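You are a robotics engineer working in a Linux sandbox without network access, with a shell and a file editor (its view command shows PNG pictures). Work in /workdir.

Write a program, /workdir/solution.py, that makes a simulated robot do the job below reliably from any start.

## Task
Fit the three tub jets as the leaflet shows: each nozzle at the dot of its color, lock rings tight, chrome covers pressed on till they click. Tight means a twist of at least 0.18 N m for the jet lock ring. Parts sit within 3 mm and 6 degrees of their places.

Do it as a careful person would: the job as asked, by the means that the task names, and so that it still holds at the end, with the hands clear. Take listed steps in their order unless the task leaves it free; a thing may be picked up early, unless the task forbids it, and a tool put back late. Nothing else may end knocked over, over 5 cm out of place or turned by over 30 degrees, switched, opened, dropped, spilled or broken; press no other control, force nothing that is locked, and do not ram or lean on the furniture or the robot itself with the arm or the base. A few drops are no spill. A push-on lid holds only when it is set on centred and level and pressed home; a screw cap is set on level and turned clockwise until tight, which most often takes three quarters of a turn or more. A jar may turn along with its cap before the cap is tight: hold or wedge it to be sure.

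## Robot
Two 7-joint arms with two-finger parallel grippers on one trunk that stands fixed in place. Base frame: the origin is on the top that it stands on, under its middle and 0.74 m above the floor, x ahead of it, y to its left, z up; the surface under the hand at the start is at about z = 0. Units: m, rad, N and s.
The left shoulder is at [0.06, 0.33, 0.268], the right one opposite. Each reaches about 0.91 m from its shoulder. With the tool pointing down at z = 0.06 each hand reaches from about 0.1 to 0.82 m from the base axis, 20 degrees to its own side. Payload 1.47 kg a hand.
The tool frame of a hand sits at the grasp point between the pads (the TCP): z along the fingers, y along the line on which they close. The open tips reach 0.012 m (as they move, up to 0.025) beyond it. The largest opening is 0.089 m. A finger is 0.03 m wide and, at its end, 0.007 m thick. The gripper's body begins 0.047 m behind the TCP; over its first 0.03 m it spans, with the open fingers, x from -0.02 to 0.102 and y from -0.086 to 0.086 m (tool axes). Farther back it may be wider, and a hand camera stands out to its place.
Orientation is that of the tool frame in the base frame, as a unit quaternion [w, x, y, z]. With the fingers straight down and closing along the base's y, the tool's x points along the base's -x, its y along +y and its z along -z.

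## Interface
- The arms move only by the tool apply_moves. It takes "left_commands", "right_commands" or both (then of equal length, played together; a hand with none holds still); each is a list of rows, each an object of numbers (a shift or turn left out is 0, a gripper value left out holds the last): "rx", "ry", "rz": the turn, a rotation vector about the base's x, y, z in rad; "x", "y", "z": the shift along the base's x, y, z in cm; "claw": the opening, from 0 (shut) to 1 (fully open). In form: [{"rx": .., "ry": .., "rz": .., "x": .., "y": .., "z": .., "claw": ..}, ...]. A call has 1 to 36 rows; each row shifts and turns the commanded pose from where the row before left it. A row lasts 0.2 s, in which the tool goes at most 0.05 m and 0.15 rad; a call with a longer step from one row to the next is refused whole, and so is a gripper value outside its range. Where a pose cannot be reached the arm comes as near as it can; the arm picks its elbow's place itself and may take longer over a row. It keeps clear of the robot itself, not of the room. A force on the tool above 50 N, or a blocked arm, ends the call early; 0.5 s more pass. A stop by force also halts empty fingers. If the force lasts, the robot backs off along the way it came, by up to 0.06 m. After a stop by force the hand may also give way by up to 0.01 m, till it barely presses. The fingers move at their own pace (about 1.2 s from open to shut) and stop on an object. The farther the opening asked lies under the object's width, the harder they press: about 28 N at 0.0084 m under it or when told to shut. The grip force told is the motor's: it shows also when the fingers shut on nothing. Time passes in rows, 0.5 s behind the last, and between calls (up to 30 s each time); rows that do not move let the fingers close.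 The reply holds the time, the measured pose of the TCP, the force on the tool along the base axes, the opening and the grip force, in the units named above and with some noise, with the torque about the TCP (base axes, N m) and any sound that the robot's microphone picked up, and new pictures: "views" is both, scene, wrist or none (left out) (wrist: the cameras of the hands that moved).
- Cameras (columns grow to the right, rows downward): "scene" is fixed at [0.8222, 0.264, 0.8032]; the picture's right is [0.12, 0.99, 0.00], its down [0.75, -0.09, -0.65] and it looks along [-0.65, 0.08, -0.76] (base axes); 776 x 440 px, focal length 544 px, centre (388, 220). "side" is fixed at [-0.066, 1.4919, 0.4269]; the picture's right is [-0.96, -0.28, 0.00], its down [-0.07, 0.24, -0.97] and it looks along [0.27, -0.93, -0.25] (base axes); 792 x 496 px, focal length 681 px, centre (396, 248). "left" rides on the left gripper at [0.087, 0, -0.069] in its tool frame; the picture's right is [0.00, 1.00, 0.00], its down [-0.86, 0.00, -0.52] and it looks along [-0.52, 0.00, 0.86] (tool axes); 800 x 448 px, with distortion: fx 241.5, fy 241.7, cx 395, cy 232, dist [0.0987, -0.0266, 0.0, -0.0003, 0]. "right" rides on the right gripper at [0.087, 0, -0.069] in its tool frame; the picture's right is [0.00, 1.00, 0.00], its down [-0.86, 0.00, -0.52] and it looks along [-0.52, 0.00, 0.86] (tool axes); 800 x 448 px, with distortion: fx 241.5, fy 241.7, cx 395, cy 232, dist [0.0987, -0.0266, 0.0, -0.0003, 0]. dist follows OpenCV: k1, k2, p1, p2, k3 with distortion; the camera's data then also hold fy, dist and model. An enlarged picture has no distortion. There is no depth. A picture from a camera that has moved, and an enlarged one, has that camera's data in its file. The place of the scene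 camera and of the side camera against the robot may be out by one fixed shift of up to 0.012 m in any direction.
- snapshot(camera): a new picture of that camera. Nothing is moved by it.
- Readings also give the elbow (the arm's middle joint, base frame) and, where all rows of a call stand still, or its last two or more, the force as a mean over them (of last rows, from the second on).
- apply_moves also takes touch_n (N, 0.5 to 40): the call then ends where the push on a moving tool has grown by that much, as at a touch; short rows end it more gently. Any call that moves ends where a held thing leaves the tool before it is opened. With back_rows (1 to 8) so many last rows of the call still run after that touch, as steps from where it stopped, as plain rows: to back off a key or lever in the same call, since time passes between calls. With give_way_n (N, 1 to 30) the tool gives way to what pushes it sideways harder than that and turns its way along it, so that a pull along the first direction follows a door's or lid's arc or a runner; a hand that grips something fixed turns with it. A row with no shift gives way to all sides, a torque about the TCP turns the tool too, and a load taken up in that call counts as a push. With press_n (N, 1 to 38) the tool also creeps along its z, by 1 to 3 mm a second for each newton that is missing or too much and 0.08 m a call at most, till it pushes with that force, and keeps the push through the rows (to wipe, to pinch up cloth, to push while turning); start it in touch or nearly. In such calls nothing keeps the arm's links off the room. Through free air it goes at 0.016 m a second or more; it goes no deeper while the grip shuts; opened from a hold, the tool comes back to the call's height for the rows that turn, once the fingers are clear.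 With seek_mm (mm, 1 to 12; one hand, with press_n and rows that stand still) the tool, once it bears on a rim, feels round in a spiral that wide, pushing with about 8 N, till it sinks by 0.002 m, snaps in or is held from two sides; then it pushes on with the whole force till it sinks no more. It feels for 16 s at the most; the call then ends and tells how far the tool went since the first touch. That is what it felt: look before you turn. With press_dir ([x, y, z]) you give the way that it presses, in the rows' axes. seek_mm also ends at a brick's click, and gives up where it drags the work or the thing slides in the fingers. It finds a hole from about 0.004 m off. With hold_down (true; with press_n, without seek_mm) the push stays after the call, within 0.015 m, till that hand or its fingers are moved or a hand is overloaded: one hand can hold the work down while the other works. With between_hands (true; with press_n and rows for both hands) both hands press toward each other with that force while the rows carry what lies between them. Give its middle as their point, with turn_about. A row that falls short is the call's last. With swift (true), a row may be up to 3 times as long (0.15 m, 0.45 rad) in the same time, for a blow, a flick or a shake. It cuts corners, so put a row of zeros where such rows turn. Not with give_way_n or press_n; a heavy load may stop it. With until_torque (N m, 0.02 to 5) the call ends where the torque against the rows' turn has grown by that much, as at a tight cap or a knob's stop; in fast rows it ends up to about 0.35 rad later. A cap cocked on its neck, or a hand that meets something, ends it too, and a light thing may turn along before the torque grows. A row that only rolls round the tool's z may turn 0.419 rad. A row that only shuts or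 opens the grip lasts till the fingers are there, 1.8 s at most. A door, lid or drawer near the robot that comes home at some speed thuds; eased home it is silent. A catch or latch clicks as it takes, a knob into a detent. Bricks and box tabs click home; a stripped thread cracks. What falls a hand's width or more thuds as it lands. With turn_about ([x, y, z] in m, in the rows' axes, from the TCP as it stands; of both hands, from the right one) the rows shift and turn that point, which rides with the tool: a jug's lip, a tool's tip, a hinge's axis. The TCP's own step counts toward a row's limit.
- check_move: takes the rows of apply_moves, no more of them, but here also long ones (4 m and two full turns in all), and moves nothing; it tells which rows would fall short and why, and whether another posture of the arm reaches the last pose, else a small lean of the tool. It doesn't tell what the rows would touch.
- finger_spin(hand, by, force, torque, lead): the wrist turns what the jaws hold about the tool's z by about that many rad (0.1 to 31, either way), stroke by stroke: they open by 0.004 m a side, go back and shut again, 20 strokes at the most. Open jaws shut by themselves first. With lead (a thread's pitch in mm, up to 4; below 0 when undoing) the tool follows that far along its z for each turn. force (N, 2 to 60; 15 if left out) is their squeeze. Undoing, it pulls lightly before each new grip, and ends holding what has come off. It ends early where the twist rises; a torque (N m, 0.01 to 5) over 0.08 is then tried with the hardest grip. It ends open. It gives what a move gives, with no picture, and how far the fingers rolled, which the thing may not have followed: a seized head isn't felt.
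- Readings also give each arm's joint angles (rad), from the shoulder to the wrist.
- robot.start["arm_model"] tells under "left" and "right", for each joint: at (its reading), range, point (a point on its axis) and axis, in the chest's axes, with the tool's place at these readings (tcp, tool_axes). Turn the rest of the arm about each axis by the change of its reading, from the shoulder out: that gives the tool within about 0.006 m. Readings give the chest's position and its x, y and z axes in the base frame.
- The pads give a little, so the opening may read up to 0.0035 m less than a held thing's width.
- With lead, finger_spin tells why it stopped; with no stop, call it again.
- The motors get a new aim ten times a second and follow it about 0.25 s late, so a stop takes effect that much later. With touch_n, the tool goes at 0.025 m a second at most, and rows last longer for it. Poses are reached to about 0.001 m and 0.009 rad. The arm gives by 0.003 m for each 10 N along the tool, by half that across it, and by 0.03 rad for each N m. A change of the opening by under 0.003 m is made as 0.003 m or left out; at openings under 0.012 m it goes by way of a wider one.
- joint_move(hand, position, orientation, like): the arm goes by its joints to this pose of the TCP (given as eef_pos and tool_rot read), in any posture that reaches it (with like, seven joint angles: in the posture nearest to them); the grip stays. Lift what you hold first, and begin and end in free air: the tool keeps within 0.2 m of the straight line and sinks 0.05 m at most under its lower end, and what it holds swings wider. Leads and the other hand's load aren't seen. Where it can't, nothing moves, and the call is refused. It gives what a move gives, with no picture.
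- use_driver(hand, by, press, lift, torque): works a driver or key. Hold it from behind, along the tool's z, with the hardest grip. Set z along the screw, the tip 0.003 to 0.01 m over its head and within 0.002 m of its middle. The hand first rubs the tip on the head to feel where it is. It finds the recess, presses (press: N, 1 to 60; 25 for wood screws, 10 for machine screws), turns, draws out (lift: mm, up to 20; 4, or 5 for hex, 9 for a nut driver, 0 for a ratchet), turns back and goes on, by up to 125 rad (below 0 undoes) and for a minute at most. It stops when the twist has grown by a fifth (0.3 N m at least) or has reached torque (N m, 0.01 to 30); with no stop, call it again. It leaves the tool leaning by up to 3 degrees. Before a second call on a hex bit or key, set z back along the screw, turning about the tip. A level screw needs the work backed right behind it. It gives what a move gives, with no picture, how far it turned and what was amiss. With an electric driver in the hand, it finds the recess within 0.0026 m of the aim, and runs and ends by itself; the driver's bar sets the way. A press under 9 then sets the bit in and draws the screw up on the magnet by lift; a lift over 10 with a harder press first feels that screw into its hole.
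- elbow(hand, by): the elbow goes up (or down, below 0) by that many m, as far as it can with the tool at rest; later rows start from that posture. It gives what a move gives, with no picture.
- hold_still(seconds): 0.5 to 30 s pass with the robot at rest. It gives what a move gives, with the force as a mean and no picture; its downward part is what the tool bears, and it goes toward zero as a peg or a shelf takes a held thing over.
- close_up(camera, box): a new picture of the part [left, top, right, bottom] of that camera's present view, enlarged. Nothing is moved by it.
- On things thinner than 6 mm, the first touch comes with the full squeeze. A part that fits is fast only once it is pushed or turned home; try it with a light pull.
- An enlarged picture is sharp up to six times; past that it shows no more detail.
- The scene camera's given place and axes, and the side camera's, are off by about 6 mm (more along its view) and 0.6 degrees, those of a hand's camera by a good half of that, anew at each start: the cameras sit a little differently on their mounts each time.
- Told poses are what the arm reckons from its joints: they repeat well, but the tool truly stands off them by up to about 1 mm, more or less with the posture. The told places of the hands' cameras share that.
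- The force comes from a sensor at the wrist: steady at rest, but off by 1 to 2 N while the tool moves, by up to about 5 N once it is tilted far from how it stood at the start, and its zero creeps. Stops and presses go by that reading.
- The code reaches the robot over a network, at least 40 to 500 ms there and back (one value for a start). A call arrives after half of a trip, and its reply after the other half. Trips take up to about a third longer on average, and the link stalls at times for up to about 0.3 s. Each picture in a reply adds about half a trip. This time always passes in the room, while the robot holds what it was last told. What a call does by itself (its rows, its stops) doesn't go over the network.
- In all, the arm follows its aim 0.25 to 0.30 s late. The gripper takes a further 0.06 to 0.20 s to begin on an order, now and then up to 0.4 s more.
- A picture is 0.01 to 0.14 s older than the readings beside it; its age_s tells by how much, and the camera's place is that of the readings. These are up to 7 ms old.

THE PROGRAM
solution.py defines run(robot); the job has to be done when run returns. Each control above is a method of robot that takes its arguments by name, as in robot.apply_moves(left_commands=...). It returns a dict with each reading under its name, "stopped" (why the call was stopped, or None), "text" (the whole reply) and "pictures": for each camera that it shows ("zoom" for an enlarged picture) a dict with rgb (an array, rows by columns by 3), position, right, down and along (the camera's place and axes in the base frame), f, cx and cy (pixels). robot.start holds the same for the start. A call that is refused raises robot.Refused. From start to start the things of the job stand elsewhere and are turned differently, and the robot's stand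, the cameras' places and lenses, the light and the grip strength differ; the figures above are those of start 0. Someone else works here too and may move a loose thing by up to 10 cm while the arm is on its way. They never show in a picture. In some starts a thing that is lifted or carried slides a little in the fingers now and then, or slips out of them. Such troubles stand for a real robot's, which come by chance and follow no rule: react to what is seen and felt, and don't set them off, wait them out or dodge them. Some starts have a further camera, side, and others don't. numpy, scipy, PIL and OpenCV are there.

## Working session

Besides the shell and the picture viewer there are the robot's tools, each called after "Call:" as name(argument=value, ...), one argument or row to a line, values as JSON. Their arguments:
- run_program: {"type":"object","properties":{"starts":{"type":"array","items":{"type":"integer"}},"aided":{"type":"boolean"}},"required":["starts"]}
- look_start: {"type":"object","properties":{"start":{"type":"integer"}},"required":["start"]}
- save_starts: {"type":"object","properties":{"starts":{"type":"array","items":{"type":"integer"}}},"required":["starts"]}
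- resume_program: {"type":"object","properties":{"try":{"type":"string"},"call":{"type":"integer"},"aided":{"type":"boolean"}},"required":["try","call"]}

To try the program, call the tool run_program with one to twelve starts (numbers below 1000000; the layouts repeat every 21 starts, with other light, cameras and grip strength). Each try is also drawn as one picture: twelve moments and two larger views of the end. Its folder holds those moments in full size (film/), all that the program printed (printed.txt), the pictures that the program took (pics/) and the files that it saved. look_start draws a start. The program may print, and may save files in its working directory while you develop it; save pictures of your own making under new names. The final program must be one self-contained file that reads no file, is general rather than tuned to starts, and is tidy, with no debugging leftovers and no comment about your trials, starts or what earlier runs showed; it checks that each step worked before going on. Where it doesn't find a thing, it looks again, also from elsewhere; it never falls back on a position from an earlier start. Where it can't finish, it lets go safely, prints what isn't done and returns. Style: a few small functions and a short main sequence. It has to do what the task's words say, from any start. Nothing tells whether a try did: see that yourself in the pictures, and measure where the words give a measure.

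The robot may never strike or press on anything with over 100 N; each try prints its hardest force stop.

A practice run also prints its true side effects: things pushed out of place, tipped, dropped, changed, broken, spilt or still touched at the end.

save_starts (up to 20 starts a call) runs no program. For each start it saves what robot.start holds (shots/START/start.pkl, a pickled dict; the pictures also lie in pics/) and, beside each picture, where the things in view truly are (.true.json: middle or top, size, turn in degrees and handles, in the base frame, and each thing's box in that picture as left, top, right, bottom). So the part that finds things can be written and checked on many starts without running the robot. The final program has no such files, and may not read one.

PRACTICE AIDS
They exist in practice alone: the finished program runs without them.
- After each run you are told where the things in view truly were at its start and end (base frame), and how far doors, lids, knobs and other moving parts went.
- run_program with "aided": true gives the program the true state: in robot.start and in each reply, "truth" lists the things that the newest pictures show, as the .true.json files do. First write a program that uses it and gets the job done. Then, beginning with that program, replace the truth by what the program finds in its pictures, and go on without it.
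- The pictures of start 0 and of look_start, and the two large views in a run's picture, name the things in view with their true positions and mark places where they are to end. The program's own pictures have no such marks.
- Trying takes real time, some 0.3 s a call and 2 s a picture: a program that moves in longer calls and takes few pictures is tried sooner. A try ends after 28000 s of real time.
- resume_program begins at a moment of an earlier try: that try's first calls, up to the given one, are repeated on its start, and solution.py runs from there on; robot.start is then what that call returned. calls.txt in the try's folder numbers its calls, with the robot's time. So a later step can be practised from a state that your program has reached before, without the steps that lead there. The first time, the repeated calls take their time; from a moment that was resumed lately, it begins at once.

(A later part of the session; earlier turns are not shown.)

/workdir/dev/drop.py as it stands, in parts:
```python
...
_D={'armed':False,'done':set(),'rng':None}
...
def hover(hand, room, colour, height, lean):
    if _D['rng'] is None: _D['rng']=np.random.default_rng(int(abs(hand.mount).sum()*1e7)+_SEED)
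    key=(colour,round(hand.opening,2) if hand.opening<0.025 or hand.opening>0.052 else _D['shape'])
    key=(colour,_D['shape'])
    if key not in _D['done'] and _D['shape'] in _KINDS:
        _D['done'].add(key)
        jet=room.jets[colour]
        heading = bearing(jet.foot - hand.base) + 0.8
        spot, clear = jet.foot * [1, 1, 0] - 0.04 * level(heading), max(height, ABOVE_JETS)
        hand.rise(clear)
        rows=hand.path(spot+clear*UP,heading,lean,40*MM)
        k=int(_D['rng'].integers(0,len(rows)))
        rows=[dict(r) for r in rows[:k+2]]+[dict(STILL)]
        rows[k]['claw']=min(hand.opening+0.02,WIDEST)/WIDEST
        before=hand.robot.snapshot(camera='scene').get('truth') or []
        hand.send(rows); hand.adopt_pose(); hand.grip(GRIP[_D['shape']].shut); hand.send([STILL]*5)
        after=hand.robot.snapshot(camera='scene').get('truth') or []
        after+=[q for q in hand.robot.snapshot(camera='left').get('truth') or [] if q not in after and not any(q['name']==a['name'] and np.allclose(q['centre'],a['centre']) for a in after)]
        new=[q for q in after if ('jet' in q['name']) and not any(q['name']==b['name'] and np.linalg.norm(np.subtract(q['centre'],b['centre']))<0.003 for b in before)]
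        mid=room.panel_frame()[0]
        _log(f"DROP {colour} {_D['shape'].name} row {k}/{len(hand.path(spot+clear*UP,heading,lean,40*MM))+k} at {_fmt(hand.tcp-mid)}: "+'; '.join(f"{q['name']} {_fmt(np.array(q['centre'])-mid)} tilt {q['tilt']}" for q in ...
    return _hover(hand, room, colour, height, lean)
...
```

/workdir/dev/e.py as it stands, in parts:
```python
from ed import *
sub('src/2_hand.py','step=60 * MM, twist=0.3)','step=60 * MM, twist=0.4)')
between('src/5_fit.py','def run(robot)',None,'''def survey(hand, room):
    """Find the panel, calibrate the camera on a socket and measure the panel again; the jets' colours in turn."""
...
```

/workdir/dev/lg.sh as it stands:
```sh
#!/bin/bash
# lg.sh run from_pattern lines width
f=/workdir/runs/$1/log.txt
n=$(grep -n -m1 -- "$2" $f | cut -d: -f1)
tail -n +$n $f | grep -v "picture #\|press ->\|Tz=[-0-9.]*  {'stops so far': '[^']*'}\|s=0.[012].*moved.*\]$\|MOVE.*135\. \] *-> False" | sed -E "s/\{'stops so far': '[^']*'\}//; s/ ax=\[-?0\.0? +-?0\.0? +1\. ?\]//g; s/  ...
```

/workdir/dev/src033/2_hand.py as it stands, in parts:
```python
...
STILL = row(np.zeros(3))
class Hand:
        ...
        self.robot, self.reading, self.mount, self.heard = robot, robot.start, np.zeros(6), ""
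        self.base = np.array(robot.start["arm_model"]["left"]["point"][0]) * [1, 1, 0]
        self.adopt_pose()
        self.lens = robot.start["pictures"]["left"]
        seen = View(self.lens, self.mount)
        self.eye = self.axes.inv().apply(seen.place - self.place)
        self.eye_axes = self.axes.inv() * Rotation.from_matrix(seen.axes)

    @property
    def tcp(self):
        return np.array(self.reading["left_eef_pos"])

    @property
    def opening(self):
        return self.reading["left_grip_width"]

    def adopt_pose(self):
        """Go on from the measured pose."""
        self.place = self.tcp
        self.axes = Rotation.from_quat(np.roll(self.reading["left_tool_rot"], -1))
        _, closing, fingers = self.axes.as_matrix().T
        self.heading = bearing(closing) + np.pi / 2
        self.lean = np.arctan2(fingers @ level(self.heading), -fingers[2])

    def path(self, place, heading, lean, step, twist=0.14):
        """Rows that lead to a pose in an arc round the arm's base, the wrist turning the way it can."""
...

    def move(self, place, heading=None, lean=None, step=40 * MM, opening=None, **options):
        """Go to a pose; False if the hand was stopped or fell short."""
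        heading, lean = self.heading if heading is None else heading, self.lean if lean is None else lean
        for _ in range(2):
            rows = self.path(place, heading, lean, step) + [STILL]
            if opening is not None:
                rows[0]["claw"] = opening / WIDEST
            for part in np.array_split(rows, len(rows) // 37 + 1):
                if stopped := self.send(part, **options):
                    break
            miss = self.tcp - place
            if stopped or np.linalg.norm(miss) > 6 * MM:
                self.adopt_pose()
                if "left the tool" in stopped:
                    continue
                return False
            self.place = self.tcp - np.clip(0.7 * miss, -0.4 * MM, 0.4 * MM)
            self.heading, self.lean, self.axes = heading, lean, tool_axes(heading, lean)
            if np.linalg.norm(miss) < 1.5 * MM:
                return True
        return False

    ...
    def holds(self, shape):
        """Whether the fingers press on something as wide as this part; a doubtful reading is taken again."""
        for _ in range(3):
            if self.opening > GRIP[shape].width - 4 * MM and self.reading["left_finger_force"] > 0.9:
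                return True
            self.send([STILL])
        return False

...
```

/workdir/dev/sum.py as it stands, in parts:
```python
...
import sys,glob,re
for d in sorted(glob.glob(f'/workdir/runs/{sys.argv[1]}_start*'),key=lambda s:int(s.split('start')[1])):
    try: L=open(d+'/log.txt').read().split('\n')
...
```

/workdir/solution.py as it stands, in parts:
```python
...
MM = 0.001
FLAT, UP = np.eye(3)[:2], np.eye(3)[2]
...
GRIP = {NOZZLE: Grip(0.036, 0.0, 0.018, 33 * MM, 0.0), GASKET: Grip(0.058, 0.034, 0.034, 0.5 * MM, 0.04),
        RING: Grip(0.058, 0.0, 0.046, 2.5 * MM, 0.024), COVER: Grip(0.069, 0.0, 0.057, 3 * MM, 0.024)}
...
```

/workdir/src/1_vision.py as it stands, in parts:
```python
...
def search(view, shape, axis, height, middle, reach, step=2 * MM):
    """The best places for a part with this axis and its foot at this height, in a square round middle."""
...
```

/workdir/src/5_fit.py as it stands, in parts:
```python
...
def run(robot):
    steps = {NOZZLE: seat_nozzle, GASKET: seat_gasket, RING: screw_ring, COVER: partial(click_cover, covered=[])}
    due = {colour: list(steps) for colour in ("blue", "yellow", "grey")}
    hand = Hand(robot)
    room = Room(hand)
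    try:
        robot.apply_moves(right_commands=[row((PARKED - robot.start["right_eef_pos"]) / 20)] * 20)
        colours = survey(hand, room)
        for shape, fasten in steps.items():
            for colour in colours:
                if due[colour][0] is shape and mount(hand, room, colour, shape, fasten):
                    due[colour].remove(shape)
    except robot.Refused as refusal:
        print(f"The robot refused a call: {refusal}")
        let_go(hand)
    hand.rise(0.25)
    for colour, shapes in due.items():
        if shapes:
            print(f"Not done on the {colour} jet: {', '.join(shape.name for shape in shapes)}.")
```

```bash
cd /workdir && grep -h "DROP\|mount ->" runs/036_start{3,6,7,9,12}/log.txt | sed -E 's/ +/ /g' | cut -c1-170 | head -70; grep -l CRASH runs/036*/log.txt
```

```text
 41 [ 86.8] DROP blue nozzle row 3/6 at [ 30.2 160.8 172.9]: blue jet nozzle [ 59.2 173. 21. ] tilt 90; tub jets leaflet [347.2 -0. 133. ] tilt 0
280 [ 834.7] mount -> False
300 [ 871.1] DROP grey nozzle row 3/9 at [ 60.6 76. 172.8]: blue jet nozzle [ 76.2 203. 21. ] tilt 90; grey jet nozzle [ 75.2 129. 21. ] tilt 90; jet lock ring [128.2 74.
533 [1569.0] mount -> False
593 [1692.5] DROP yellow nozzle row 11/12 at [-36.9 -15.7 172.2]: yellow jet nozzle [-225.9 -67. 14. ] tilt 90; tub jets leaflet [347.1 0. 133. ] tilt 0
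705 [1968.2] mount -> True
723 [2002.3] DROP yellow gasket row 4/5 at [-36.9 -16. 134.3]: jet gasket [-33. -28. 60.] tilt 0; tub jets leaflet [347. 0. 133.] tilt 0
775 [2096.2] mount -> True
795 [2131.9] DROP yellow lock ring row 1/4 at [ 49.3 9.6 140.2]: jet lock ring [76.8 38.1 15. ] tilt 0
843 [2300.8] mount -> True
862 [2336.0] DROP yellow cover row 7/8 at [-35.8 -15.9 139. ]: chrome jet cover [-105.3 2. 18. ] tilt 167
903 [2418.0] mount -> True
 65 [ 120.5] DROP grey nozzle row 11/12 at [ -37.3 -115.6 173.2]: grey jet nozzle [-104.1 -116.8 15. ] tilt 87; tub jets leaflet [346.9 0.2 133. ] tilt 0
300 [ 661.0] mount -> False
319 [ 687.1] DROP yellow nozzle row 4/5 at [-25. -31.5 176.2]: yellow jet nozzle [-151.3 70.1 14. ] tilt 90; tub jets leaflet [346.7 0.1 133. ] tilt 0
429 [ 749.2] mount -> False
447 [ 775.6] DROP blue nozzle row 6/7 at [ -8.8 61.6 172.4]: blue jet nozzle [-111.5 1. 14. ] tilt 90; tub jets leaflet [346.5 0. 133. ] tilt 0
555 [ 834.0] mount -> False
 37 [ 58.4] DROP blue nozzle row 0/4 at [ 19.3 184.4 172.7]: blue jet nozzle [ 48.2 276.5 21. ] tilt 90
115 [ 192.8] mount -> True
134 [ 219.3] DROP yellow nozzle row 2/6 at [-12.2 120.9 172.9]: yellow jet nozzle [ 19.3 173.5 21. ] tilt 90; tub jets leaflet [346.3 -0.5 133. ] tilt 0
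373 [ 807.7] mount -> False
392 [ 833.4] DROP grey nozzle row 4/8 at [ 24.9 29.8 172.6]: grey jet nozzle [31.4 73.5 85. ] tilt 0; tub jets leaflet [346.4 -0.5 133. ] tilt 0
429 [ 886.2] mount -> True
447 [ 911.6] DROP blue gasket row 4/8 at [ 14.7 -27.4 134.8]: jet gasket [ 12.6 -35.5 67. ] tilt 17; tub jets leaflet [346.6 -0.5 133. ] tilt 0
499 [ 986.8] mount -> True
517 [1013.0] DROP grey gasket row 0/4 at [ -0.9 -230.9 135.2]: jet gasket [ 6.5 -250.4 10. ] tilt 180; tub jets leaflet [346.5 -0.4 133. ] tilt 0
643 [1184.2] mount -> True
663 [1211.8] DROP blue lock ring row 2/5 at [ 41.7 67.5 140.3]: jet lock ring [138.3 82.6 15. ] tilt 180
711 [1358.5] mount -> True
778 [1475.9] DROP grey lock ring row 7/9 at [ 10.9 -55.6 141.1]: jet lock ring [43.2 -4.3 65. ] tilt 0
826 [1616.4] mount -> True
845 [1641.8] DROP blue cover row 1/7 at [ 79.7 -2.2 138.9]: chrome jet cover [ 76.3 -22.4 21. ] tilt 0
885 [1704.3] mount -> True
904 [1733.9] DROP grey cover row 1/6 at [ 101.3 -236.1 139.6]: chrome jet cover [ 137.6 -252.5 21. ] tilt 0; tub jets board [74.6 -0.5 7. ] tilt 0; jet panel [-0.4 -0.5 3
947 [1797.2] mount -> True
 50 [ 108.7] DROP blue nozzle row 5/10 at [ 25.4 217.4 172.9]: blue jet nozzle [ 45.2 210.9 21. ] tilt 90; jet panel [-0.8 -0.1 39. ] tilt 0; tub jets board [74.2 -0.1 7.
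293 [ 813.1] mount -> False
312 [ 847.5] DROP yellow nozzle row 7/8 at [-24.5 -31. 172.5]: yellow jet nozzle [-202.6 -165.1 14. ] tilt 90
418 [1105.3] mount -> True
438 [1139.8] DROP grey nozzle row 7/10 at [ 26.5 -72.9 172.7]: grey jet nozzle [ 46.5 -47.9 85. ] tilt 0
473 [1204.3] mount -> True
491 [1236.4] DROP yellow gasket row 2/6 at [ -9.1 -117.8 134.4]: jet gasket [ -13.3 -189.7 13. ] tilt 171; tub jets leaflet [346.7 0.3 133. ] tilt 0
543 [1332.4] mount -> True
561 [1363.8] DROP grey gasket row 0/4 at [ 4.1 -232.3 134.5]: jet gasket [ 11.6 -242.8 10. ] tilt 180; tub jets leaflet [346.6 0.2 133. ] tilt 0
712 [1668.8] mount -> True
732 [1704.2] DROP yellow lock ring row 5/6 at [-25.1 -31.3 140.5]: jet lock ring [ 32.4 -54.9 65. ] tilt 180
780 [1871.9] mount -> True
799 [1905.9] DROP grey lock ring row 7/12 at [ 91.3 -37.8 140.1]: jet lock ring [ 86.9 -78.2 31. ] tilt 90
1007 [2382.1] mount -> False
1026 [2419.5] DROP yellow cover row 13/14 at [-25.1 -31.4 139.5]: chrome jet cover [-167.2 -108.5 14. ] tilt 0
1066 [2495.1] mount -> True
 37 [ 62.4] DROP blue nozzle row 4/5 at [ 1.9 88.8 172.4]: blue jet nozzle [ 39.4 221.7 21. ] tilt 90; tub jets leaflet [350.4 -4.3 133. ] tilt 0
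276 [ 665.8] mount -> False
295 [ 693.9] DROP yellow nozzle row 5/6 at [-21.3 -1.3 172.7]: yellow jet nozzle [-177.4 63.8 14. ] tilt 90; tub jets leaflet [350.6 -4.2 133. ] tilt 0
405 [ 773.1] mount -> False
423 [ 802.1] DROP grey nozzle row 0/10 at [ 39.2 169.4 172.4]: blue jet nozzle [126.6 230. 21. ] tilt 90; grey jet nozzle [-446.4 469. -726. ] tilt 90; jet lock ring [180
529 [1095.3] mount -> False
```

```bash
cd /workdir && dev/lg.sh 036_start9 "DROP blue nozzle" 60 190
```

```text
50 DROP blue nozzle row 5/10 at [25.4 217.4 172.9]: blue jet nozzle [45.2 210.9 21.] tilt 90; jet panel [-0.8 -0.1 39.] tilt 0; tub jets board [74.2 -0.1 7.] tilt 0; tub jets leaflet [346.2 
52 fit <socket [253.5 449.8 69.] s=0.86> moved [-0.5 -0.2 0.]
55 set_on -> False
62 scan 3.0s <gasket [213.3 135.3 13.9] s=0.59 bar=-0.02>
64 scan 2.9s 
66 scan 2.7s 
68 scan 2.9s 
70 scan 3.8s <nozzle yellow [235.5 560.5 9.5] s=0.54> <lock ring [403.3 599.5 7.4] s=0.76> <lock ring [397.1 524.7 7.5] s=0.74> <nozzle blue [283.6 584. 21.3] ax=[0.58 -0.82 0.] s=0.51> <noz
72 scan 3.1s <nozzle yellow [235.8 560.1 8.8] s=0.59> <nozzle grey [330.4 558.8 8.9] s=0.55> <lock ring [397.3 524.5 7.2] s=0.78> <nozzle blue [283.5 583.8 20.2] ax=[0.58 -0.82 0.] s=0.45>
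72 stand_up <nozzle blue [283.5 583.8 20.2] ax=[0.58 -0.82 0.] s=0.45>
72 best_grip -> None
73 best_grip -> (2.1840, 0)
73 take <nozzle blue [283.5 583.8 20.2] ax=[0.58 -0.82 0.] s=0.45> 2.1840 0
75 apply 5 p=[310.8 545.3 89.6] w=0.0358 ff=0.1 F=[0.3, 0.0, -0.3] 
76 fit <nozzle blue [284.2 583.7 20.9] ax=[0.57 -0.82 0.] s=0.56> moved [0.7 -0.1 0.6] err [1.2 -0.1 -0.1] tilt 90
78 apply 5 p=[311.1 545.5 87.4] w=0.0358 ff=0.0 F=[-0.1, -0.7, 1.3] row 3: touch 
78 take -> None
78 stand_up -> None
81 scan 3.9s <nozzle yellow [235.9 560.4 8.8] s=0.56> <lock ring [397.4 525. 7.7] s=0.79> <lock ring [419.3 446.9 7.2] s=0.78> <nozzle grey [330.5 559.2 8.8] s=0.54> <nozzle blue [283.7 584.
83 scan 2.7s <nozzle yellow [235.9 560.1 8.5] s=0.59> <nozzle grey [330.5 558.8 8.4] s=0.55> <lock ring [397.4 524.6 7.5] s=0.78> <nozzle blue [283.8 583.8 21.2] ax=[0.58 -0.81 0.] s=0.45>
83 stand_up <nozzle blue [283.8 583.8 21.2] ax=[0.58 -0.81 0.] s=0.45>
83 best_grip -> None
84 best_grip -> (-0.9505, 0)
84 take <nozzle blue [283.8 583.8 21.2] ax=[0.58 -0.81 0.] s=0.45> -0.9505 0
86 apply 5 p=[311.4 545.5 89.6] w=0.0358 ff=0.1 F=[0.2, -0.2, -0.3] 
87 fit <nozzle blue [283.4 584.1 20.2] ax=[0.57 -0.82 0.] s=0.59> moved [-0.4 0.3 -1.] err [0.4 0.3 -0.8] tilt 90
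89 apply 5 p=[311.4 546.4 87.4] w=0.0358 ff=0.1 F=[0.3, 0.2, -0.2] row 3: touch 
89 take -> None
89 stand_up -> None
93 scan 3.3s <nozzle yellow [235.9 560. 8.3] s=0.57> <lock ring [397.5 524.6 7.5] s=0.81> <nozzle grey [330.6 558.7 8.4] s=0.54> <lock ring [419.2 446.7 7.4] s=0.78> <nozzle blue [283.9 583.
95 scan 3.1s <nozzle yellow [236. 560.2 8.5] s=0.58> <lock ring [397.5 524.7 7.3] s=0.81> <nozzle grey [330.5 558.9 8.6] s=0.56> <lock ring [419.2 446.9 7.5] s=0.70> <nozzle blue [283.8 584.
95 stand_up <nozzle blue [283.8 584. 19.9] ax=[0.57 -0.82 0.] s=0.46>
95 best_grip -> None
96 best_grip -> (2.1803, -0.3000)
96 take <nozzle blue [283.8 584. 19.9] ax=[0.57 -0.82 0.] s=0.46> 2.1803 -0.3000
98 apply 5 p=[309.8 547. 90.4] w=0.0358 ff=0.1 F=[-0.3, -0.3, 2.1] 
99 apply 5 p=[310.3 547.5 90.] w=0.0358 ff=0.0 F=[-0.5, 0.2, 4.2] 
100 fit <nozzle blue [284.3 583.7 20.8] ax=[0.57 -0.82 0.] s=0.58> moved [0.5 -0.2 1.] err [1.3 -0.1 -0.2] tilt 90
102 apply 5 p=[310.4 547.2 89.9] w=0.0358 ff=0.0 F=[-0.4, 0.0, 2.0] row 3: touch 
102 take -> None
102 stand_up -> None
106 scan 3.7s <lock ring [397. 524.6 7.8] s=0.80> <nozzle yellow [235.6 560.1 9.1] s=0.55> <lock ring [418.8 446.8 7.8] s=0.77> <nozzle grey [330.6 558.1 9.6] s=0.52> <nozzle blue [283.4 583
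108 scan 2.5s <nozzle yellow [235.7 559.9 7.8] s=0.58> <lock ring [397.4 524.6 7.4] s=0.78> <nozzle grey [330.8 558. 8.6] s=0.54> <nozzle blue [283.6 583.7 20.1] ax=[0.58 -0.82 0.] s=0.44>
108 stand_up <nozzle blue [283.6 583.7 20.1] ax=[0.58 -0.82 0.] s=0.44>
108 best_grip -> None
109 best_grip -> (-0.9528, 0.3000)
109 take <nozzle blue [283.6 583.7 20.1] ax=[0.58 -0.82 0.] s=0.44> -0.9528 0.3000
111 apply 5 p=[309.7 547.3 89.6] w=0.0358 ff=0.3 F=[0.0, 0.0, 0.9] row 22: touch 
112 fit <nozzle blue [283.7 584.1 20.4] ax=[0.57 -0.82 0.] s=0.57> moved [0.1 0.3 0.3] err [0.7 0.3 -0.6] tilt 90
114 apply 5 p=[309.9 546.7 89.9] w=0.0358 ff=0.0 F=[-0.5, -0.4, 1.5] row 2: touch 
114 take -> None
114 stand_up -> None
117 scan 4.0s <lock ring [397.2 524.7 7.3] s=0.81> <nozzle yellow [235.7 560.2 8.5] s=0.55> <nozzle grey [331.2 557.3 9.5] s=0.54> <lock ring [418.8 447. 7.7] s=0.77> <nozzle blue [283.6 583
119 scan 3.3s <nozzle yellow [235.4 560.8 9.9] s=0.53> <lock ring [403.1 599.5 7.5] s=0.76> <lock ring [396.9 524.7 7.5] s=0.73> <nozzle blue [283.5 584. 20.8] ax=[0.57 -0.82 0.] s=0.49> <no
121 scan 3.6s <lock ring [419.6 446.6 8.5] s=0.89> <lock ring [397.9 524.4 8.5] s=0.83> <cover [403.4 280.2 7.5] s=0.50> <lock ring [404.1 599.1 8.2] s=0.77> <nozzle yellow [235.5 560.2 6.6]
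123 scan 3.0s <lock ring [403.1 600.2 7.9] s=0.74> <lock ring [397. 525. 7.3] s=0.74>
125 scan 3.0s <nozzle yellow [234.8 559.6 8.9] s=0.50>
127 scan 3.5s <lock ring [397.7 525.2 7.5] s=0.80> <lock ring [419.6 447.2 7.6] s=0.76> <lock ring [404.1 600.1 7.7] s=0.76>
129 scan 3.3s <gasket [213.2 134.9 13.2] s=0.58 bar=-0.02>
131 scan 2.9s 
```

```bash
cd /workdir && dev/lg.sh 036_start6 "DROP grey nozzle" 400 170 | grep -v " scan \|check " | head -34; echo; dev/lg.sh 036_start6 "DROP yellow nozzle" 400 170 | grep -v " scan " | head -12; echo;  dev/lg.sh 036_start6 "DROP blue nozzle" 400 170 | grep -v " scan " | head -12
```

```text
65 DROP grey nozzle row 11/12 at [-37.3 -115.6 173.2]: grey jet nozzle [-104.1 -116.8 15.] tilt 87; tub jets leaflet [346.9 0.2 133.] tilt 0
67 fit <socket [253.4 249.8 69.] s=0.85> moved [-0.5 0.2 0.]
70 set_on -> False
79 stand_up <nozzle grey [122. 226.3 14.8] ax=[0.97 0.22 0.] s=0.40>
79 best_grip -> None
81 best_grip -> (3.3676, 0.3000)
81 take <nozzle grey [122. 226.3 14.8] ax=[0.97 0.22 0.] s=0.40> 3.3676 0.3000
83 apply 5 p=[174.6 238.2 84.4] w=0.036 ff=0.0 F=[0.0, 0.2, 0.2] 
84 fit <nozzle grey [121.7 226.5 16.] ax=[0.98 0.21 0.] s=0.44> moved [-0.3 0.1 1.2] err [-0.1 -0.8 1.] tilt 87
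86 apply 5 p=[174.4 237.3 44.9] w=0.036 ff=0.0 F=[-1.1, 0.5, 0.6] row 12: touch 
86 take -> None
86 stand_up -> None
91 stand_up <nozzle grey [122.2 226.5 14.7] ax=[0.97 0.23 0.] s=0.39>
91 best_grip -> None
93 best_grip -> (0.2270, -0.3000)
93 take <nozzle grey [122.2 226.5 14.7] ax=[0.97 0.23 0.] s=0.39> 0.2270 -0.3000
95 apply 5 p=[175. 238.6 84.5] w=0.036 ff=0.2 F=[-0.1, 0.4, 0.2] 
96 fit <nozzle grey [118.4 225.8 13.] ax=[0.98 0.21 0.] s=0.26> moved [-3.9 -0.8 -1.7] err [-3.4 -1.5 -2.] tilt 87
96 take -> None
96 stand_up -> None
101 stand_up <nozzle grey [122. 226.5 14.2] ax=[0.98 0.22 0.] s=0.40>
101 best_grip -> None
104 best_grip -> (3.3642, 0.3000)
104 take <nozzle grey [122. 226.5 14.2] ax=[0.98 0.22 0.] s=0.40> 3.3642 0.3000
106 apply 5 p=[174.5 238.1 82.1] w=0.036 ff=0.0 F=[-0.2, 0.3, 0.1] 
107 fit <nozzle grey [121.5 226.5 15.9] ax=[0.98 0.21 0.] s=0.43> moved [-0.5 -0. 1.8] err [-0.3 -0.8 0.9] tilt 87
109 apply 5 p=[173.3 237.3 42.4] w=0.036 ff=0.2 F=[-1.4, 0.0, 0.5] row 12: touch 
109 take -> None
109 stand_up -> None
114 stand_up <nozzle grey [122.1 226.6 14.6] ax=[0.98 0.22 0.] s=0.41>
114 best_grip -> None
117 best_grip -> (0.2233, -0.3000)
117 take <nozzle grey [122.1 226.6 14.6] ax=[0.98 0.22 0.] s=0.41> 0.2233 -0.3000
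119 apply 5 p=[174.2 238.7 84.5] w=0.036 ff=0.1 F=[-0.2, 0.0, -0.1] 

319 DROP yellow nozzle row 4/5 at [-25. -31.5 176.2]: yellow jet nozzle [-151.3 70.1 14.] tilt 90; tub jets leaflet [346.7 0.1 133.] tilt 0
321 fit <socket [253.9 350.2 69.] s=0.84> moved [-0.3 0.3 0.]
324 set_on -> False
335 stand_up <nozzle yellow [79. 434.1 14.7] ax=[0.85 -0.53 0.] s=0.50>
335 best_grip -> None
336 check : row 3, 4, 5, 6, 7, 8, 9, 10, 11, 12 (row 3: the arm would meet the robot's body; short by 0.019 m and 0.279 rad; no clear posture reaches the 
337 check : row 4, 5, 6, 7, 8, 9, 10, 11, 12, 13 (row 4: the arm would meet the robot's body; short by 0.016 m and 0.279 rad; no clear posture reaches the
338 check : row 4, 5, 6, 7, 8, 9, 10, 11, 12 (row 4: the arm would meet the robot's body; short by 0.022 m and 0.349 rad; no clear posture reaches the las
339 check : row 4, 5, 6, 7, 8, 9, 10, 11, 12, 13 (row 4: the arm would meet the robot's body; short by 0.009 m and 0.157 rad; no clear posture reaches the
340 check : row 3, 4, 5, 6, 7, 8, 9, 10, 11, 12 (row 3: the arm would meet the robot's body; short by 0.013 m and 0.209 rad; no clear posture reaches the 
341 check : row 5, 6, 7, 8, 9, 10, 11, 12, 13 (row 5: the arm would meet the robot's body; short by 0.016 m and 0.279 rad; no clear posture reaches the la
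341 best_grip -> None

447 DROP blue nozzle row 6/7 at [-8.8 61.6 172.4]: blue jet nozzle [-111.5 1. 14.] tilt 90; tub jets leaflet [346.5 0. 133.] tilt 0
449 fit <socket [253.3 450.2 69.] s=0.84> moved [-0. 0.2 0.]
452 set_on -> False
461 stand_up <nozzle blue [153.7 323.7 23.7] ax=[-0.22 0.98 0.] s=0.41>
461 best_grip -> None
462 check : row 4, 5, 6, 7, 8, 9, 10, 11, 12 (row 4: the arm would meet the robot's body; short by 0.024 m and 0.384 rad; no clear posture reaches the las
463 check : row 4, 5, 6, 7, 8, 9, 10, 11, 12, 13 (row 4: the arm would meet the robot's body; short by 0.02 m and 0.314 rad; no clear posture reaches the 
464 check : row 3, 4, 5, 6, 7, 8, 9, 10, 11, 12 (row 3: the arm would meet the robot's body; short by 0.01 m and 0.157 rad; no clear posture reaches the l
465 check : row 3, 4, 5, 6, 7, 8, 9, 10, 11, 12 (row 3: the arm would meet the robot's body; short by 0.008 m and 0.14 rad; no clear posture reaches the l
466 check : row 3, 4, 5, 6, 7, 8, 9, 10, 11, 12 (row 3: the arm would meet the robot's body; short by 0.018 m and 0.297 rad; no clear posture reaches the 
467 check : row 4, 5, 6, 7, 8, 9, 10, 11, 12, 13 (row 4: the arm would meet the robot's body; short by 0.01 m and 0.157 rad; no clear posture reaches the 
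467 best_grip -> None
```

```bash
cd /workdir && dev/lg.sh 036_start3 "DROP blue nozzle" 400 170 | grep -v " scan \|check " | head -30; echo; dev/lg.sh 036_start12 "DROP blue nozzle" 400 170 | grep -v " scan \|check " | head -30
```

```text
41 DROP blue nozzle row 3/6 at [30.2 160.8 172.9]: blue jet nozzle [59.2 173. 21.] tilt 90; tub jets leaflet [347.2 -0. 133.] tilt 0
43 fit <socket [253. 350.1 69.] s=0.87> moved [-0.1 -0. 0.]
46 set_on -> False
55 stand_up <nozzle blue [296.5 445.7 20.9] ax=[0.55 -0.84 0.] s=0.46>
55 best_grip -> None
56 best_grip -> (-0.9886, 0)
56 take <nozzle blue [296.5 445.7 20.9] ax=[0.55 -0.84 0.] s=0.46> -0.9886 0
58 apply 5 p=[322.3 406.6 89.3] w=0.0361 ff=0.2 F=[-0.1, -0.3, 0.5] 
59 fit <nozzle blue [296.8 446.2 20.5] ax=[0.55 -0.84 0.] s=0.58> moved [0.3 0.5 -0.4] err [0.1 -0. -0.5] tilt 90
61 apply 5 p=[323.2 406.7 81.5] w=0.0361 ff=0.1 F=[0.4, -0.4, 1.4] row 4: touch 
61 take -> None
61 stand_up -> None
66 stand_up <nozzle blue [296.2 445.8 20.5] ax=[0.55 -0.83 0.] s=0.43>
66 best_grip -> None
67 best_grip -> (2.1562, 0)
67 take <nozzle blue [296.2 445.8 20.5] ax=[0.55 -0.83 0.] s=0.43> 2.1562 0
69 apply 5 p=[322.9 406.7 88.9] w=0.0361 ff=0.1 F=[-0.2, 0.1, 0.2] 
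70 fit <nozzle blue [296.5 445.9 20.9] ax=[0.55 -0.83 0.] s=0.59> moved [0.3 0.1 0.4] err [-0.1 -0.4 -0.1] tilt 90
72 apply 5 p=[322.5 406.5 81.3] w=0.0361 ff=0.6 F=[-0.2, -0.2, 1.3] row 4: touch 
72 take -> None
72 stand_up -> None
77 stand_up <nozzle blue [296.5 445.8 20.8] ax=[0.55 -0.83 0.] s=0.43>
77 best_grip -> None
78 best_grip -> (-0.9875, -0.3000)
78 take <nozzle blue [296.5 445.8 20.8] ax=[0.55 -0.83 0.] s=0.43> -0.9875 -0.3000
80 apply 5 p=[326.4 401. 88.8] w=0.0361 ff=0.1 F=[-0.6, -0.1, -0.2] 
81 fit <nozzle blue [296.8 446.2 20.6] ax=[0.55 -0.84 0.] s=0.61> moved [0.3 0.4 -0.2] err [0.1 -0. -0.4] tilt 90
83 apply 5 p=[327.1 401.6 83.] w=0.0361 ff=0.0 F=[0.3, -0.5, 2.1] row 4: touch 
83 take -> None
83 stand_up -> None

37 DROP blue nozzle row 4/5 at [1.9 88.8 172.4]: blue jet nozzle [39.4 221.7 21.] tilt 90; tub jets leaflet [350.4 -4.3 133.] tilt 0
39 fit <socket [253.4 450. 69.] s=0.86> moved [-0.4 -0.4 0.]
42 set_on -> False
53 stand_up <nozzle blue [301.4 546. 20.2] ax=[-0.31 0.95 0.] s=0.40>
53 best_grip -> None
54 best_grip -> (1.8845, 0)
54 take <nozzle blue [301.4 546. 20.2] ax=[-0.31 0.95 0.] s=0.40> 1.8845 0
56 apply 5 p=[287.2 590.7 89.1] w=0.0361 ff=0.0 F=[-0.1, 0.2, 0.1] 
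57 fit <nozzle blue [302. 545.8 20.8] ax=[-0.31 0.95 0.] s=0.69> moved [0.6 -0.2 0.5] err [0.4 0.2 -0.2] tilt 90
59 apply 5 p=[287.6 591.5 87.3] w=0.0361 ff=0.1 F=[0.1, 0.4, 1.1] row 3: touch 
59 take -> None
59 stand_up -> None
65 stand_up <nozzle blue [301.4 545.7 19.6] ax=[-0.31 0.95 0.] s=0.40>
65 best_grip -> None
66 best_grip -> (5.0252, 0)
66 take <nozzle blue [301.4 545.7 19.6] ax=[-0.31 0.95 0.] s=0.40> 5.0252 0
68 apply 5 p=[287. 590.1 87.9] w=0.0361 ff=0.1 F=[-0.1, 0.1, 0.1] 
69 fit <nozzle blue [301.7 546. 20.8] ax=[-0.31 0.95 0.] s=0.64> moved [0.3 0.3 1.2] err [0.1 0.5 -0.2] tilt 90
71 apply 5 p=[287.4 591.5 87.5] w=0.0361 ff=0.1 F=[-0.3, 0.2, 0.2] row 2: touch 
71 take -> None
71 stand_up -> None
76 stand_up <nozzle blue [302. 546.2 20.6] ax=[-0.31 0.95 0.] s=0.40>
76 best_grip -> None
77 best_grip -> (1.8843, -0.3000)
77 take <nozzle blue [302. 546.2 20.6] ax=[-0.31 0.95 0.] s=0.40> 1.8843 -0.3000
79 apply 5 p=[285.9 597.2 89.5] w=0.0361 ff=0.0 F=[-0.5, 0.0, 0.4] 
80 fit <nozzle blue [301.9 545.5 21.] ax=[-0.31 0.95 0.] s=0.69> moved [-0.1 -0.8 0.4] err [0.3 -0. 0.] tilt 90
82 apply 5 p=[285.8 597. 89.] w=0.0361 ff=0.0 F=[-0.5, 0.1, 0.0] row 3: touch 
82 take -> None
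82 stand_up -> None
```

```bash
cd /workdir && cat > dev/drops.py <<'E'
# drops.py RUN [kind] : each practice drop and whether the part was fitted after it
import sys,glob,re
tot={}
for d in sorted(glob.glob(f'/workdir/runs/{sys.argv[1]}_start*'),key=lambda s:int(s.split('start')[1])):
    L=open(d+'/log.txt').read().split('\n'); cur=None
    for l in L:
        m=re.search(r'^\s*(\d+).*DROP (\w+) (?:lock )?(\w+) row (\S+) at (\[.*?\]): (.*)',l)
        if m:
            q=[x for x in m[6].split('; ') if m[3] in x and (m[3]!='nozzle' or m[2] in x)]
            cur=(m[1],m[2],m[3],re.sub(r' +',' ',re.sub(r'^[a-z ]*','',q[0])) if q else '?'); takes=0; to=0
        if cur and re.search(r'\] +take <',l): takes+=1
        if cur and 'turn_over <' in l: to+=1
        if cur and 'mount ->' in l:
            ok='True' in l; t=tot.setdefault(cur[2],[0,0]); t[0]+=ok; t[1]+=1
            if len(sys.argv)<3 or cur[2] in sys.argv[2:] or ('bad' in sys.argv and (not ok or takes>2 or to)): print(d.split('start')[1],*cur,'OK' if ok else 'FAIL',f'takes {takes} turn {to}')
            cur=None
print(tot)
E
python3 dev/drops.py 036 nozzle bad
```

```text
0 45 blue nozzle [-71. 299.6 21. ] tilt 90 OK takes 4 turn 0
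0 159 yellow nozzle [-6.9 35.6 85. ] tilt 0 OK takes 1 turn 0
0 214 grey nozzle [-194.9 -102.3 28. ] tilt 0 FAIL takes 0 turn 0
0 1434 yellow gasket [ 34.2 -180.1 23. ] tilt 145 FAIL takes 1 turn 0
2 55 grey nozzle [ 67.7 235.6 21. ] tilt 90 OK takes 3 turn 0
2 153 yellow nozzle [-32.9 -83.3 71. ] tilt 90 OK takes 4 turn 0
2 268 blue nozzle [ 12.2 247.8 21. ] tilt 90 OK takes 3 turn 0
2 769 blue ring [ 4.3 53.9 67. ] tilt 6 OK takes 2 turn 1
2 1007 blue cover [ 30.6 257.5 21. ] tilt 180 OK takes 2 turn 1
3 41 blue nozzle [ 59.2 173. 21. ] tilt 90 FAIL takes 12 turn 0
3 300 grey nozzle [ 75.2 129. 21. ] tilt 90 FAIL takes 12 turn 0
3 593 yellow nozzle [-225.9 -67. 14. ] tilt 90 OK takes 3 turn 0
4 45 blue nozzle [ 48.5 181.3 35. ] tilt 0 OK takes 1 turn 0
4 103 yellow nozzle [-16.6 260.5 21. ] tilt 90 OK takes 2 turn 0
4 179 grey nozzle [ 34.4 -147.4 71. ] tilt 90 OK takes 3 turn 0
4 671 yellow ring [126.2 94.9 15. ] tilt 0 OK takes 2 turn 1
4 784 grey ring [ 82.5 -71.4 27. ] tilt 36 FAIL takes 0 turn 0
6 65 grey nozzle [-104.1 -116.8 15. ] tilt 87 FAIL takes 12 turn 0
6 319 yellow nozzle [-151.3 70.1 14. ] tilt 90 FAIL takes 0 turn 0
6 447 blue nozzle [-111.5 1. 14. ] tilt 90 FAIL takes 0 turn 0
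7 37 blue nozzle [ 48.2 276.5 21. ] tilt 90 OK takes 3 turn 0
7 134 yellow nozzle [ 19.3 173.5 21. ] tilt 90 FAIL takes 12 turn 0
7 392 grey nozzle [31.4 73.5 85. ] tilt 0 OK takes 1 turn 0
7 517 grey gasket [ 6.5 -250.4 10. ] tilt 180 OK takes 5 turn 1
9 50 blue nozzle [ 45.2 210.9 21. ] tilt 90 FAIL takes 12 turn 0
9 312 yellow nozzle [-202.6 -165.1 14. ] tilt 90 OK takes 3 turn 0
9 438 grey nozzle [ 46.5 -47.9 85. ] tilt 0 OK takes 1 turn 0
9 561 grey gasket [ 11.6 -242.8 10. ] tilt 180 OK takes 4 turn 1
9 799 grey ring [ 86.9 -78.2 31. ] tilt 90 FAIL takes 12 turn 0
12 37 blue nozzle [ 39.4 221.7 21. ] tilt 90 FAIL takes 12 turn 0
12 295 yellow nozzle [-177.4 63.8 14. ] tilt 90 FAIL takes 0 turn 0
12 423 grey nozzle [-446.4 469. -726. ] tilt 90 FAIL takes 0 turn 0
14 55 grey nozzle [ 94. -32.1 21. ] tilt 90 OK takes 4 turn 0
14 159 blue nozzle [ 79.3 263.2 21. ] tilt 90 OK takes 2 turn 0
14 273 yellow nozzle [-16.6 0.2 98. ] tilt 0 OK takes 1 turn 0
14 1008 yellow cover [125.8 65.3 21. ] tilt 180 OK takes 4 turn 2
19 59 grey nozzle [135.5 -26.5 21. ] tilt 90 OK takes 5 turn 0
19 222 yellow nozzle [ 89.6 101.7 21. ] tilt 90 OK takes 3 turn 0
19 389 blue nozzle [-41.3 262.8 21. ] tilt 90 OK takes 2 turn 0
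19 787 yellow ring [153.2 191.1 15. ] tilt 0 OK takes 2 turn 1
{'nozzle': [19, 30], 'gasket': [17, 18], 'ring': [15, 17], 'cover': [15, 15]}
```

```bash
cd /workdir && python3 - <<'E'
import re
def sub(f,a,b):
    s=open(f).read(); assert s.count(a)==1,(f,a,s.count(a)); open(f,'w').write(s.replace(a,b))
sub('src/2_hand.py','''step=40 * MM, opening=None, **options):
        """Go to a pose; False if the hand was stopped or fell short."""
        heading, lean = self.heading if heading is None else heading, self.lean if lean is None else lean
''','''step=None, opening=None, **options):
        """Go to a pose, slowly with a load; False if the hand was stopped or fell short."""
        heading, lean = self.heading if heading is None else heading, self.lean if lean is None else lean
        step = step or (12 if self.gripping else 40) * MM
''')
sub('src/2_hand.py','''    def adopt_pose(self):''','''    @property
    def gripping(self):
        return self.reading["left_finger_force"] > 0.9 and self.opening > 5 * MM

    def adopt_pose(self):''')
sub('src/2_hand.py','''if self.opening > GRIP[shape].width - 4 * MM and self.reading["left_finger_force"] > 0.9:''','''if self.gripping and self.opening > GRIP[shape].width - 4 * MM:''')
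sub('src/5_fit.py','''            for colour in colours:
                if due[colour][0] is shape and''','''            for colour in colours * 2:
                if due[colour][:1] == [shape] and''')
sub('dev/drop.py','''rows=hand.path(spot+clear*UP,heading,lean,40*MM)
        k=int(_D['rng'].integers(0,len(rows)))
        rows=[dict(r) for r in rows[:k+2]]+[dict(STILL)]''','''rows=hand.path(spot+clear*UP,heading,lean,12*MM)[:32]
        k=int(_D['rng'].integers(0,len(rows)))
        rows=[dict(r) for r in rows[:k+4]]+[dict(STILL)]''')
E
cat src/*.py dev/log.py dev/drop.py > solution.py; python3 -c "import solution"; dev/lg.sh 036_start4 "DROP grey lock" 400 170 | grep -v " scan \|check " | head -12;  dev/lg.sh 036_start4 "DROP yellow lock" 400 170 | grep -v "check " | head -30; grep -h "limit\|above 50" runs/036_start4/log.txt | head -3 | cut -c1-220
```

```text
784 DROP grey lock ring row 6/7 at [-11.5 -107.8 140.3]: jet lock ring [82.5 -71.4 27.] tilt 36; chrome jet cover [124.5 -56.4 21.] tilt 0
786 fit <stem [253.2 251.5 69.5] s=0.49> moved [0.1 -0.2 0.]
789 set_on -> False
892 mount -> False
892 mount blue cover
895 best_grip -> (6.1087, 0)
895 take <cover [378.3 294.5 8.1] s=0.50> 6.1087 0
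897 apply 5 p=[378.7 294.3 88.6] w=0.0683 ff=0.0 F=[-0.2, 0.2, -0.5] 
898 fit <cover [378.2 293.9 7.5] s=0.50> moved [-0.1 -0.6 -0.6] err [0.2 -0.1 -0.1] tilt 0
900 apply 5 p=[378.9 293.6 32.2] w=0.0683 ff=0.0 F=[-0.2, 0.2, -0.5] 
901 apply p=[378.8 293.8 32.3] w=0.0567 ff=27.0 F=[-0.1, 0.2, -0.2] 
903 take -> <cover [378.2 293.9 7.5] s=0.50>
671 DROP yellow lock ring row 4/8 at [87.7 56.7 140.4]: jet lock ring [126.2 94.9 15.] tilt 0
673 fit <stem [253. 351.3 69.5] s=0.45> moved [-0. 0. 0.]
676 set_on -> False
683 scan 0.7s <lock ring [278.3 385.2 79.] ax=[-0.16 -0.24 -0.96] s=0.65>
685 scan 0.5s <lock ring [278.7 384.9 79.1] ax=[-0.17 -0.23 -0.96] s=0.66>
686 best_grip -> (0.9338, 0)
686 take <lock ring [278.7 384.9 79.1] ax=[-0.17 -0.23 -0.96] s=0.66> 0.9338 0
688 apply 5 p=[277.7 382.9 141.] w=0.0577 ff=0.1 F=[-0.2, -0.2, -0.2] 
689 fit <lock ring [278.5 385. 78.8] ax=[-0.15 -0.24 -0.96] s=0.59> moved [-0.2 0.1 -0.3] err [1.4 0.2 0.8] tilt 163
689 fit <lock ring [278.5 385. 78.5] ax=[-0.16 -0.26 -0.95] s=0.61> moved [-0.1 0.1 -0.6] err [1.3 0.1 0.6] tilt 163
691 apply 5 p=[277.5 382.7 84.] w=0.0577 ff=0.1 F=[-0.2, -0.3, -0.2] 
692 apply p=[277.5 382.8 84.1] w=0.0465 ff=27.6 F=[0.0, -0.4, -0.1] 
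694 take -> <lock ring [278.5 385. 78.8] ax=[-0.15 -0.24 -0.96] s=0.59>
694 turn_over <lock ring [278.5 385. 78.8] ax=[-0.15 -0.24 -0.96] s=0.59>
695 best_grip -> (2.3695, 1.0000)
696 best_grip -> (2.3695, -0.6000)
696 put_down <lock ring [317.2 634.6 22.2] ax=[0. -0. -1.] s=0.00> 2.3695 0
700 apply 3 p=[317.8 634.5 33.9] w=0.0458 ff=27.1 F=[-0.2, -0.3, 0.1] row 15: touch 
701 put_down -> None
703 apply p=[321.8 629.5 35.6] w=0.0458 ff=27.6 F=[-0.4, 0.1, -0.1] 
703 put_down <lock ring [312. 639.7 30.8] ax=[0.72 -0.7 0.] s=0.00> 2.3695 -0.6000
707 apply 3 p=[313.2 638.3 34.8] w=0.0458 ff=27.5 F=[-0.6, -0.6, 0.2] row 17: touch 
708 put_down -> None
710 apply p=[322.3 629.1 35.4] w=0.0455 ff=27.3 F=[-0.4, 0.3, -0.1] 
710 put_down <lock ring [317.2 634.6 7.6] s=0.00> 2.3695 -0.6000
714 apply 3 p=[308. 643.4 35.] w=0.0455 ff=27.3 F=[-0.9, -0.7, 0.0] row 17: touch 
715 put_down -> None
715 turn_over -> None
718 scan 0.6s <lock ring [309.5 638.3 9.3] s=0.77>
719 best_grip -> (0.8727, 0)
622 [1070.9]     apply 3 p=[252.6 450.2  94.6] w=0.0465 ff=28.0 F=[-0.1, -0.3, -1.0] Tz=0.03 row 17: the force on the tool passed its limit at 50 N (the readings are from after the stop) 
```

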